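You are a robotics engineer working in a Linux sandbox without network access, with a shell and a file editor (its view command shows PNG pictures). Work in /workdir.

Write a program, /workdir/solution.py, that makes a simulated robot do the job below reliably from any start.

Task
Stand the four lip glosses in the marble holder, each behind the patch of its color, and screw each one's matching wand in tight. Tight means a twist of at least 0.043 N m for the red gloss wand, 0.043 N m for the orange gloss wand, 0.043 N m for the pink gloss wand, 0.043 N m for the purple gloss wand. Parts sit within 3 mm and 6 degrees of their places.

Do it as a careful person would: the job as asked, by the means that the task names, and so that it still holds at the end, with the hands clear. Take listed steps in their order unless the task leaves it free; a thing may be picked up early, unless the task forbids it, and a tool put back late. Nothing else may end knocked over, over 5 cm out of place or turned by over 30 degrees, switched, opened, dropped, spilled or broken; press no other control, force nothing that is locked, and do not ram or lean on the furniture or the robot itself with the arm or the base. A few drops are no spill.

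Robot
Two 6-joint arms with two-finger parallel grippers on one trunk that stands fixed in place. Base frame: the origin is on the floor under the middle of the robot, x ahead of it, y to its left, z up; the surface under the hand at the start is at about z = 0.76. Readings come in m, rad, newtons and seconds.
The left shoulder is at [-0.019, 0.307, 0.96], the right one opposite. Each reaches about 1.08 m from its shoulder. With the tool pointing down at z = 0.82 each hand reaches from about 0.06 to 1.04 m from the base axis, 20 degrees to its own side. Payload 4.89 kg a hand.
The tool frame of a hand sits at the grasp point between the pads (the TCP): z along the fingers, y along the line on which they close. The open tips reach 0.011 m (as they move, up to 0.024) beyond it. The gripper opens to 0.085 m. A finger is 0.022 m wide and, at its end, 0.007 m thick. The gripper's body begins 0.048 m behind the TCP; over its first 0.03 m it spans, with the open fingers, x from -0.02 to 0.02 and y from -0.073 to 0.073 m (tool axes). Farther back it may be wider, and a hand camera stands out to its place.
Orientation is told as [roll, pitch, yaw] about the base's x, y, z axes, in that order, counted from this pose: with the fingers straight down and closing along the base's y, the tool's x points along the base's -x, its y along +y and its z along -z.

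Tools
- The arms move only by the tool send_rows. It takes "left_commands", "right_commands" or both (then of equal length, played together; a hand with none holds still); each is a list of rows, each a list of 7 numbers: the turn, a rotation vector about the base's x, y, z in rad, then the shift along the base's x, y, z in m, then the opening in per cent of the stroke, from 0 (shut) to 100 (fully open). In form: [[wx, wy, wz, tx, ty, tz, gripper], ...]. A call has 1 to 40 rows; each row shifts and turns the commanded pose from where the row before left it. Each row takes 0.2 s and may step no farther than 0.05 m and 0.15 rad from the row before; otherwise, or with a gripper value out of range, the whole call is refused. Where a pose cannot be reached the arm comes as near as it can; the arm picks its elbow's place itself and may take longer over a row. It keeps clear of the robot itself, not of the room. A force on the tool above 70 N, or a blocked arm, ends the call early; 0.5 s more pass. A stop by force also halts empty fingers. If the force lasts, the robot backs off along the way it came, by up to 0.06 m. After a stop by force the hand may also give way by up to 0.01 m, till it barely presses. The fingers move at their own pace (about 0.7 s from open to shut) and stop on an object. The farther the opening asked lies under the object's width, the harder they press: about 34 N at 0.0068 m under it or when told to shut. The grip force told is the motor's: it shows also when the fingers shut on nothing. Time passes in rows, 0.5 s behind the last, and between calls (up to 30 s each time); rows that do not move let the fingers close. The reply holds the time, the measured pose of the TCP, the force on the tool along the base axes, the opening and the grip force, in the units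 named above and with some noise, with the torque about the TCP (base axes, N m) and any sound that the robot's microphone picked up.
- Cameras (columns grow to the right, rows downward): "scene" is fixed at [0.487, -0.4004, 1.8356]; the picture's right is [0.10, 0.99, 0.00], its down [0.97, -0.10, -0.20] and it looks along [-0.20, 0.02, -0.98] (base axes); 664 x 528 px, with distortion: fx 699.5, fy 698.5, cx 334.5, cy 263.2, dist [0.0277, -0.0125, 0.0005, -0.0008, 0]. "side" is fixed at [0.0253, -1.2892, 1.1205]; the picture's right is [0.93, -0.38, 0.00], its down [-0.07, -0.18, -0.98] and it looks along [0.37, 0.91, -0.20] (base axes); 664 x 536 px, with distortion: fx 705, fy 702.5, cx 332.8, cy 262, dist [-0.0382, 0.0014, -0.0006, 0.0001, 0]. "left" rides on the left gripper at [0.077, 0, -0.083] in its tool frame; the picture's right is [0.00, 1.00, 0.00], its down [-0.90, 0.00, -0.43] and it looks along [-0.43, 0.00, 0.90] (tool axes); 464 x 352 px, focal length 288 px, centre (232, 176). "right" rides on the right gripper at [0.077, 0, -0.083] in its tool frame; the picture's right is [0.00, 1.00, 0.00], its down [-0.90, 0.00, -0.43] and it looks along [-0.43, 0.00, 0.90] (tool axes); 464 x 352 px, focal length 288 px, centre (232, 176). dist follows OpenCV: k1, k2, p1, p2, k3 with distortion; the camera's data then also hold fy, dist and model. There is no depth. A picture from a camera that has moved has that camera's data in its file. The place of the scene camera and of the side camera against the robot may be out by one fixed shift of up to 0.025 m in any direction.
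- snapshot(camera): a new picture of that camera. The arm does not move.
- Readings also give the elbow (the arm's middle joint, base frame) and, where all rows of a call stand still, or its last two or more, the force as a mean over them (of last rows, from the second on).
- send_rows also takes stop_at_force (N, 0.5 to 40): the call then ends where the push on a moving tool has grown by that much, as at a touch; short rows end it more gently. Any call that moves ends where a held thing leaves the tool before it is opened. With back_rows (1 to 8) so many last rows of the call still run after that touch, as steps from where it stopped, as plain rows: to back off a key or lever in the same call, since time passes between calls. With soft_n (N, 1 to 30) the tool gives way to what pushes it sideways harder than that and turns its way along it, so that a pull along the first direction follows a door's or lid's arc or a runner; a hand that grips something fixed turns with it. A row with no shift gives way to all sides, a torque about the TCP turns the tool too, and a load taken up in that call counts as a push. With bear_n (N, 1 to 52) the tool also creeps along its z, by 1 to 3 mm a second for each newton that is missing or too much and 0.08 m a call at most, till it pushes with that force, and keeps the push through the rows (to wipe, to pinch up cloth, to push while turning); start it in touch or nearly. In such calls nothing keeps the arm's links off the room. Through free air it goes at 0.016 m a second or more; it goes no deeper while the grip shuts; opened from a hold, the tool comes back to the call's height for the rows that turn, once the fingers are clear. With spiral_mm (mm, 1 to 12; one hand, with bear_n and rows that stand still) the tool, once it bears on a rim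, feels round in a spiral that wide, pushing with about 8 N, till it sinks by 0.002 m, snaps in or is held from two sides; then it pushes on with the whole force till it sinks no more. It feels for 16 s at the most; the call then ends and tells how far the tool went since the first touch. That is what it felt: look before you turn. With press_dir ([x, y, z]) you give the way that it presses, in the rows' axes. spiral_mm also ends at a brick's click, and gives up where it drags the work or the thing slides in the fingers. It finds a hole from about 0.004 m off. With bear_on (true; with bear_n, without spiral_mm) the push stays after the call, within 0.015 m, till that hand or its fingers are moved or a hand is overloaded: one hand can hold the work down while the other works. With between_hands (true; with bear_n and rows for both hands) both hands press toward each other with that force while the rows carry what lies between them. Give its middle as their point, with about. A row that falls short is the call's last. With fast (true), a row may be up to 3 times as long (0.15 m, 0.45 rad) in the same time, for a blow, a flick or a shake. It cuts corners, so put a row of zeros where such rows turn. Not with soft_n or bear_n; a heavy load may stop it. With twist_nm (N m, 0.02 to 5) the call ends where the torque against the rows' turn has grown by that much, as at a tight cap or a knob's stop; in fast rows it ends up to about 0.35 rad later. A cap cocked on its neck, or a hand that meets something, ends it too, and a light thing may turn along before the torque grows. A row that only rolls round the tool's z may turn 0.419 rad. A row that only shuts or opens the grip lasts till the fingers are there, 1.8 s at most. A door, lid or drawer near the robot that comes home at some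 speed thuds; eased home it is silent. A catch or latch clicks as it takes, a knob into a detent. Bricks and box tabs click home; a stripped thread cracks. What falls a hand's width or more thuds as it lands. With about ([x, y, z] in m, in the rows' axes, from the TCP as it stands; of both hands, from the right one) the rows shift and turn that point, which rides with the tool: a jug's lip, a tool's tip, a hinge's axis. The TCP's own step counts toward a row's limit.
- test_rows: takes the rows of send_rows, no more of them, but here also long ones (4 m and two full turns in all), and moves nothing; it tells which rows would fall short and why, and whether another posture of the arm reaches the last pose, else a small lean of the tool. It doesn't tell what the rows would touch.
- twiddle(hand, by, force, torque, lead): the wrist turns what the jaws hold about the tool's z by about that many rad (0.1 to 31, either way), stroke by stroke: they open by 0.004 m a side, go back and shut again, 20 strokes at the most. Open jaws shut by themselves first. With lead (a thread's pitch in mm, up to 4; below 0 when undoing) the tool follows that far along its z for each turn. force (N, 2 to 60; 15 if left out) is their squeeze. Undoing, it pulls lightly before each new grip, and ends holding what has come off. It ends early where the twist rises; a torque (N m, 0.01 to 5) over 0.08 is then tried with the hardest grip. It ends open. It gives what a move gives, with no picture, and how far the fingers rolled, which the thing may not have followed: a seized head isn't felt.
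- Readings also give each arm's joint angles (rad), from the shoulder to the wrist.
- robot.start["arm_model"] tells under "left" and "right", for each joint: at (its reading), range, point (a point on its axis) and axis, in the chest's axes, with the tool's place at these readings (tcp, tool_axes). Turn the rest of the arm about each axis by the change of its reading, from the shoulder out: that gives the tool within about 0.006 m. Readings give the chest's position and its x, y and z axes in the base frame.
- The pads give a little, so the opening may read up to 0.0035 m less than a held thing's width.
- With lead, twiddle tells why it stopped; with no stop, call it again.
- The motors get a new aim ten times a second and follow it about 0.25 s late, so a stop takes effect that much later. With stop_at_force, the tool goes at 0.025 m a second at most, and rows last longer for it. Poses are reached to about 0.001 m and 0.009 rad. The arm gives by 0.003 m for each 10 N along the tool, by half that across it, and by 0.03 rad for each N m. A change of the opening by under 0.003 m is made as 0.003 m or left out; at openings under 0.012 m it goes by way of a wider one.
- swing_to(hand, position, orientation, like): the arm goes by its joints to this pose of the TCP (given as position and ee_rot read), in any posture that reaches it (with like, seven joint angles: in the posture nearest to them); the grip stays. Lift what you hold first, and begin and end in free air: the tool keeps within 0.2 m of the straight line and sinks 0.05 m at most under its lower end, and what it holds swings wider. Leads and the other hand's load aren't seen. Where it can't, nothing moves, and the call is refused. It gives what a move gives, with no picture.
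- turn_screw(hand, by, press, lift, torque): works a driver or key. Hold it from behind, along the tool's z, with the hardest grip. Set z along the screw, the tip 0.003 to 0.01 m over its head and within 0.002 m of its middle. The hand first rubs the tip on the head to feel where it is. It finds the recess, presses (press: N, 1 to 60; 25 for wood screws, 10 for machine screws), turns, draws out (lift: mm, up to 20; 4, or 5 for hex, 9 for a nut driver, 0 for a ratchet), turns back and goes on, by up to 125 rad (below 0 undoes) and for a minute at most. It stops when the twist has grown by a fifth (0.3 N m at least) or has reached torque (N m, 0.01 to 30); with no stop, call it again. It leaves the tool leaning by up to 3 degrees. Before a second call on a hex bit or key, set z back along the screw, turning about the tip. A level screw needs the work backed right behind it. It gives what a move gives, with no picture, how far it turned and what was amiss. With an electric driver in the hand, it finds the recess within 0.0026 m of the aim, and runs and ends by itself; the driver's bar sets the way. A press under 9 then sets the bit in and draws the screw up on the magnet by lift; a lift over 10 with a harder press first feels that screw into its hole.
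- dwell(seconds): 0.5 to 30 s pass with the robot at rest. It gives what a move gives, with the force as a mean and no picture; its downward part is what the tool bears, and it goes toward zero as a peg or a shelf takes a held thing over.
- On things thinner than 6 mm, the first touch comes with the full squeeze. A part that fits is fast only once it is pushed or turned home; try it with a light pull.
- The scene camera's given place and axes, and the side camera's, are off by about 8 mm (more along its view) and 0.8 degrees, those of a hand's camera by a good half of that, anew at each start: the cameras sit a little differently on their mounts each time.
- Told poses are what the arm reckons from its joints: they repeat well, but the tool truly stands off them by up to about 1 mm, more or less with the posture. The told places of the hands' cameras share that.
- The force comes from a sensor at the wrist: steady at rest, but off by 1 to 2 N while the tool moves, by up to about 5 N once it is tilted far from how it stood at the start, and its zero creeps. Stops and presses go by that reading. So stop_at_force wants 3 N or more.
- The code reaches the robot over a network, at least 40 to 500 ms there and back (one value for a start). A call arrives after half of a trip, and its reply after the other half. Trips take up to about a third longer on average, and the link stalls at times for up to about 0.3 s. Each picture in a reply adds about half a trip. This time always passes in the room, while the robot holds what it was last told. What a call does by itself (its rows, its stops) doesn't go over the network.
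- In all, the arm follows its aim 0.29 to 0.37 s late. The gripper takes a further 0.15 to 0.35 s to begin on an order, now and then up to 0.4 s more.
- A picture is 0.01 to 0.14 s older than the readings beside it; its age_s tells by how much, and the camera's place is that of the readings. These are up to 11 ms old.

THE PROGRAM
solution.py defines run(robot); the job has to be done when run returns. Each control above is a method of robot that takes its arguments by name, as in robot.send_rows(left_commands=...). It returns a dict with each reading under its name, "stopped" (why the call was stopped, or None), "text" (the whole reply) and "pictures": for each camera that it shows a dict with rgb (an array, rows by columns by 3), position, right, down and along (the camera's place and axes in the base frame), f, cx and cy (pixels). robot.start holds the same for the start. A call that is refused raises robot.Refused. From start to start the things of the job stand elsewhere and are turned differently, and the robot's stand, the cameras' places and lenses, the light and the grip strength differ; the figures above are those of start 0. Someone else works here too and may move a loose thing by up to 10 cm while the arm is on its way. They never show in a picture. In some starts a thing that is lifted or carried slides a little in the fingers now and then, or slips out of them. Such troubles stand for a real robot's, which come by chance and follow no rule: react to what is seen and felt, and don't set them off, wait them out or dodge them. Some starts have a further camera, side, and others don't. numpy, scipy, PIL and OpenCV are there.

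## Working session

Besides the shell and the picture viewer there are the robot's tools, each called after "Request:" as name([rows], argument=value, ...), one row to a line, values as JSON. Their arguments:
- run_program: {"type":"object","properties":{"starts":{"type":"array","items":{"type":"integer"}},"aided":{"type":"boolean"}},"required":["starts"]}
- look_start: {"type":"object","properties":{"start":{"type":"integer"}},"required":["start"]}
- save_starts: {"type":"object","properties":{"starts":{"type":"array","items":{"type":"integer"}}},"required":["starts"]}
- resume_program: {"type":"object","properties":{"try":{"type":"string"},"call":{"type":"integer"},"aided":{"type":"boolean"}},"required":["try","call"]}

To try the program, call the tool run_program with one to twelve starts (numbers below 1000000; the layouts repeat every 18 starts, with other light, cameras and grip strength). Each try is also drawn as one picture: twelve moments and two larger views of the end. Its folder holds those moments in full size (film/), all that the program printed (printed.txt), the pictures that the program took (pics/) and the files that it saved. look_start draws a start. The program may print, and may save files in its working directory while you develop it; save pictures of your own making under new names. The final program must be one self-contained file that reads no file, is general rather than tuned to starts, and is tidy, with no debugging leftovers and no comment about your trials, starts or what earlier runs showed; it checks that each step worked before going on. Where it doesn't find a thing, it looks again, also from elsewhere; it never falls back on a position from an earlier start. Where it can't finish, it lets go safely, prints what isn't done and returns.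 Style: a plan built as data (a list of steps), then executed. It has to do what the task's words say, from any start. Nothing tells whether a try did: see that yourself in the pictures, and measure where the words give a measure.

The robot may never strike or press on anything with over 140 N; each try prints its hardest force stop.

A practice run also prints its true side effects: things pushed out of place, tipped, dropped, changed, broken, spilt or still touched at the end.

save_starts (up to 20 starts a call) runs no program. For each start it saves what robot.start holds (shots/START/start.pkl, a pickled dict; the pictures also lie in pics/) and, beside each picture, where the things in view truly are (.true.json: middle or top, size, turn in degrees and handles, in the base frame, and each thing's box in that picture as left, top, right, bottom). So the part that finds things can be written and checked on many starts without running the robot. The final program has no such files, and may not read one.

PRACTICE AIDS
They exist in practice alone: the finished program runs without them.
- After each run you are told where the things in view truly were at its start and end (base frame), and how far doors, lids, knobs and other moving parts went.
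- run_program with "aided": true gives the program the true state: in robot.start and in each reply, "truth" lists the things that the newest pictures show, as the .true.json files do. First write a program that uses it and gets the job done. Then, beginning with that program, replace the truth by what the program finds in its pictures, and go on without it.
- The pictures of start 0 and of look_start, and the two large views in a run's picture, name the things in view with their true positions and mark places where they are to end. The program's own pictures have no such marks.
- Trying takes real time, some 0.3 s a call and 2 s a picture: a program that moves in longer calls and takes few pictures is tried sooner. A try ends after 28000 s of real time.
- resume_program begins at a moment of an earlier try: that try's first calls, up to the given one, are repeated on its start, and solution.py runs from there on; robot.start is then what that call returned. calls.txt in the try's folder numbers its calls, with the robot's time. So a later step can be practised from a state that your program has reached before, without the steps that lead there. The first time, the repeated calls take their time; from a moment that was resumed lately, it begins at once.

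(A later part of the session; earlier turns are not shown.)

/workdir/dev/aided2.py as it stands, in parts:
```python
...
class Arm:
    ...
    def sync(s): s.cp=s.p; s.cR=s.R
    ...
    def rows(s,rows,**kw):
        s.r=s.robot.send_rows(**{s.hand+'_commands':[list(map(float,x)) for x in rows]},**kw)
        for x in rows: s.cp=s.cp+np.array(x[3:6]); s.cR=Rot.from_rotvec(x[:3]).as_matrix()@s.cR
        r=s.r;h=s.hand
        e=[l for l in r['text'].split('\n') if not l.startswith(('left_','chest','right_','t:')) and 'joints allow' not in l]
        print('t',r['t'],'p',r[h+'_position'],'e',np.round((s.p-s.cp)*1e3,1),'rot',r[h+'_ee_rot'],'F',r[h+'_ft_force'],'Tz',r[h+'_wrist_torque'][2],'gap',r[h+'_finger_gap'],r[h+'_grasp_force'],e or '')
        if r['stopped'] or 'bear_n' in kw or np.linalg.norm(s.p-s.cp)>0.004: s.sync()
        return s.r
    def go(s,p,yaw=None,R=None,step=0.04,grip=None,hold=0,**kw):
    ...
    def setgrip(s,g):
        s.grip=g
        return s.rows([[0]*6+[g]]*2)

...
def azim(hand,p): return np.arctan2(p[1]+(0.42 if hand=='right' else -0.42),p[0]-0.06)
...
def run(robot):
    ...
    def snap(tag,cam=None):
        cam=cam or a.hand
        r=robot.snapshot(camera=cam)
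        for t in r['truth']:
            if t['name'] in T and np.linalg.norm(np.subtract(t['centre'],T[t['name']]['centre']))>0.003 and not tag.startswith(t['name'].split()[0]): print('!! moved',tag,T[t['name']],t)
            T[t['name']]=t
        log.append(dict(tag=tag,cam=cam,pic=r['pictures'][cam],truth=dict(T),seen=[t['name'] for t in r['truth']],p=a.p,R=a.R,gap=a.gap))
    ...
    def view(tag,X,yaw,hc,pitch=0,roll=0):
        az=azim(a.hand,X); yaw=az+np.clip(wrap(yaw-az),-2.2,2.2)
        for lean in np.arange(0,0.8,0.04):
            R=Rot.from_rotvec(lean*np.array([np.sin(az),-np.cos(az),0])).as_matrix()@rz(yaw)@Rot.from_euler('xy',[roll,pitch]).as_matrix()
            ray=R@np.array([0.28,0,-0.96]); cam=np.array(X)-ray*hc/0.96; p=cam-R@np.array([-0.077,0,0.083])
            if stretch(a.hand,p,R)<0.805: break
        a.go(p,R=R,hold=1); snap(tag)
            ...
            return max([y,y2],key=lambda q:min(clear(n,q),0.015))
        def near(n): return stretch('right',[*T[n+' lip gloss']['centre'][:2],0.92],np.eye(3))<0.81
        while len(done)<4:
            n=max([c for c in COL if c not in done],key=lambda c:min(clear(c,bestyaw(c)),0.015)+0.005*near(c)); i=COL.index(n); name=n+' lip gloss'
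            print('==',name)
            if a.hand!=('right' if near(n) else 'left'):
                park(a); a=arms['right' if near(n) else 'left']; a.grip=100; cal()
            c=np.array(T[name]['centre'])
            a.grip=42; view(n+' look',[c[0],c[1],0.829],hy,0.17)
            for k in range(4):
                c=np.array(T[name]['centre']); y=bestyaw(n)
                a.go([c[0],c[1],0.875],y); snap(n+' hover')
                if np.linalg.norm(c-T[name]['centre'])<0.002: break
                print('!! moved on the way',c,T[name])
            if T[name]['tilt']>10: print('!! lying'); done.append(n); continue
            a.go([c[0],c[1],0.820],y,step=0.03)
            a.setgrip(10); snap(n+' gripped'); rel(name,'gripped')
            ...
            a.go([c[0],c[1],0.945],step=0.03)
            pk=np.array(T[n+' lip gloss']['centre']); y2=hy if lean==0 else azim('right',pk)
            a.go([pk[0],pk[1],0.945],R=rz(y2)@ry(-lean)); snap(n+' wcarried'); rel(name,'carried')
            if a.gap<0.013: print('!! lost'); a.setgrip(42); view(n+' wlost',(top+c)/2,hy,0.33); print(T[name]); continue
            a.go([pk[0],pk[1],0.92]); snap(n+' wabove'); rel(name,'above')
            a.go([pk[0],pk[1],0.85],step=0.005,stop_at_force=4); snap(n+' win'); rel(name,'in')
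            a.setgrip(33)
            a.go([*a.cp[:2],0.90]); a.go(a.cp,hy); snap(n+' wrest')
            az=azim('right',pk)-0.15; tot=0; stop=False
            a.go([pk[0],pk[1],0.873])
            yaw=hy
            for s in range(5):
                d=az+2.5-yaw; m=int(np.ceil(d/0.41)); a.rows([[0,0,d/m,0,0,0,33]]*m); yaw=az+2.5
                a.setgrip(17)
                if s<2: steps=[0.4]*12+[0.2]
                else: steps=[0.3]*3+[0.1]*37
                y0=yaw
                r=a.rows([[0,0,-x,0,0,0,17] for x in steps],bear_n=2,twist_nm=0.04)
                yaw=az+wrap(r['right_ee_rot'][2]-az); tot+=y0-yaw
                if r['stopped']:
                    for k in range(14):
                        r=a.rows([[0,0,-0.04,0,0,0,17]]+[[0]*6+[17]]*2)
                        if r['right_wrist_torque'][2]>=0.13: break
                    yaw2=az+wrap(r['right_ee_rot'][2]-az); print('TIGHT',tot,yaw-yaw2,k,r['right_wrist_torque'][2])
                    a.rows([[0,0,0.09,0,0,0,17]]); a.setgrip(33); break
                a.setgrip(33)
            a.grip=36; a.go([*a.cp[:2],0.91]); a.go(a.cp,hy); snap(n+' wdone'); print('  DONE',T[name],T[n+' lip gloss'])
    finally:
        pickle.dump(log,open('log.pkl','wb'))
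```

View /workdir/dev/m0.png

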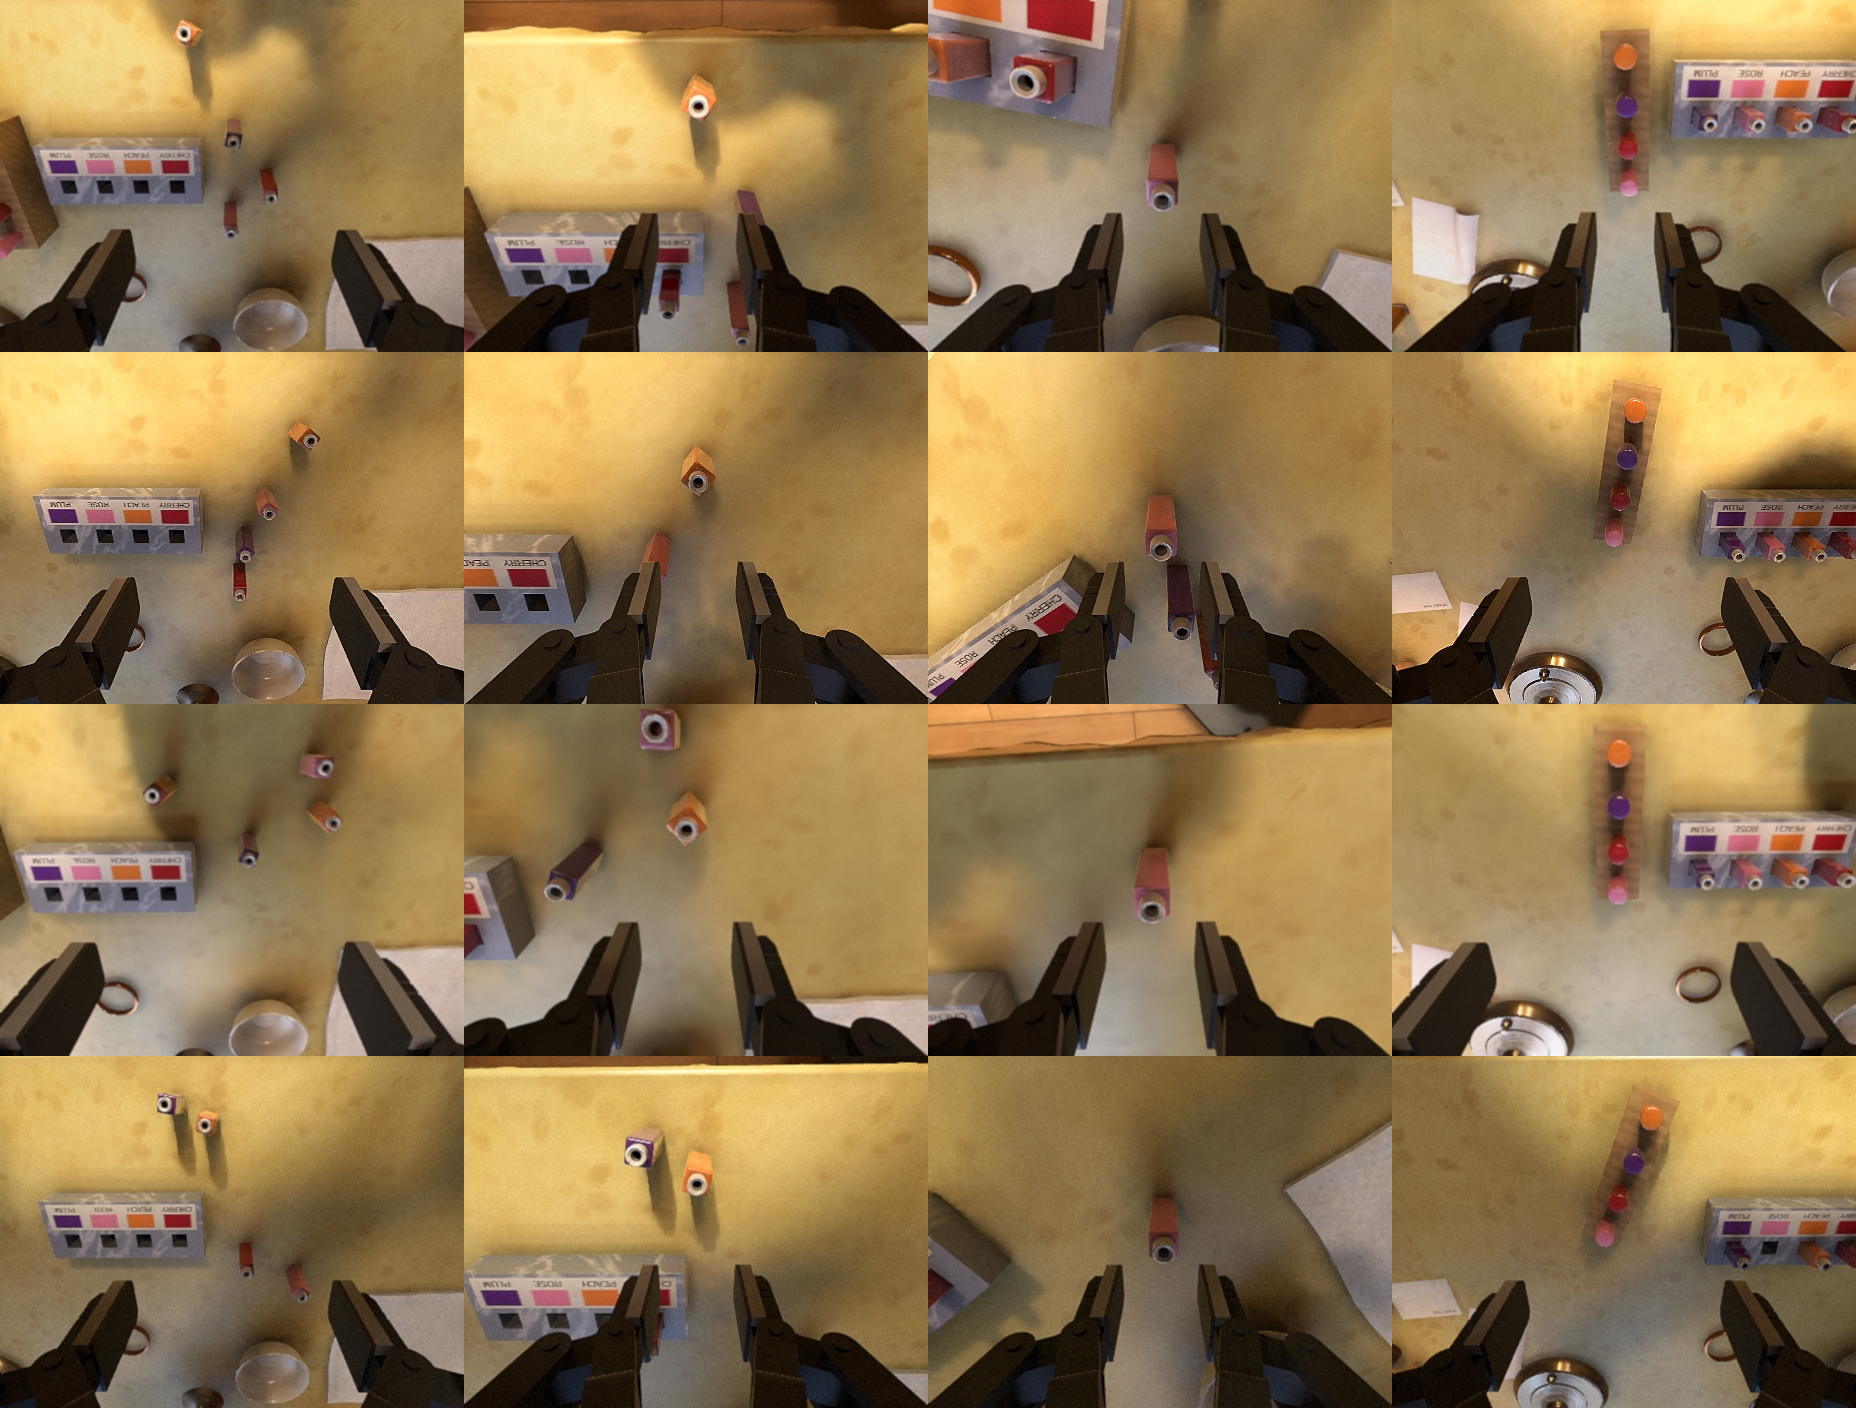

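```bash
cd /workdir; ls runs/009_start3/ runs/009_start3/pics | head -20; python3 - <<'E'
s=open('/workdir/dev/aided2.py').read()
s=s.replace("if t['name'] in T and np.linalg","if t['name'] in T and t['name']!='hair clip' and np.linalg")
a=s.index("            az=azim('right',pk)-0.15; tot=0")
b=s.index("            a.grip=36; a.go([*a.cp[:2],0.91])")
s=s[:a]+'''            a.go([pk[0],pk[1],0.873])
            for k in range(4):
                a.r=robot.twiddle(hand='right',by=16,force=15,lead=2.5,torque=0.08); a.sync()
                print('TWIDDLE',[l for l in a.r['text'].split('\\n') if not l.startswith(('left_','chest','right_'))],a.p,a.r['right_ee_rot'],a.gap)
                a.setgrip(17); t0=a.r['right_wrist_torque'][2]
                for j in range(6):
                    r=a.rows([[0,0,-0.06,0,0,0,17]]+[[0]*6+[17]]*2)
                    if r['right_wrist_torque'][2]-t0>=0.12: break
                else:
                    print('!! not tight'); a.setgrip(33); continue
                print('TIGHT',j,t0,r['right_wrist_torque'][2])
                a.rows([[0,0,0.09,0,0,0,17]]); a.setgrip(33); break
'''+s[b:]
s=s.replace("a.grip=42; view(n+' look',[c[0],c[1],0.829],hy,0.17)","a.grip=42; view(n+' top',[c[0],c[1],0.829],hy,0.19,pitch=0.25); view(n+' look',[c[0],c[1],0.829],hy,0.17)")
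open('/workdir/dev/aided3.py','w').write(s)
open('/workdir/solution.py','w').write(s)
E
```

```text
runs/009_start3/:
calls.txt
film
film.png
log.pkl
pics
printed.txt
solution.py

runs/009_start3/pics:
000_left.json
000_left.png
000_right.json
000_right.png
000_scene.json
000_scene.png
000_side.json
000_side.png
003_scene.json
003_scene.png
```

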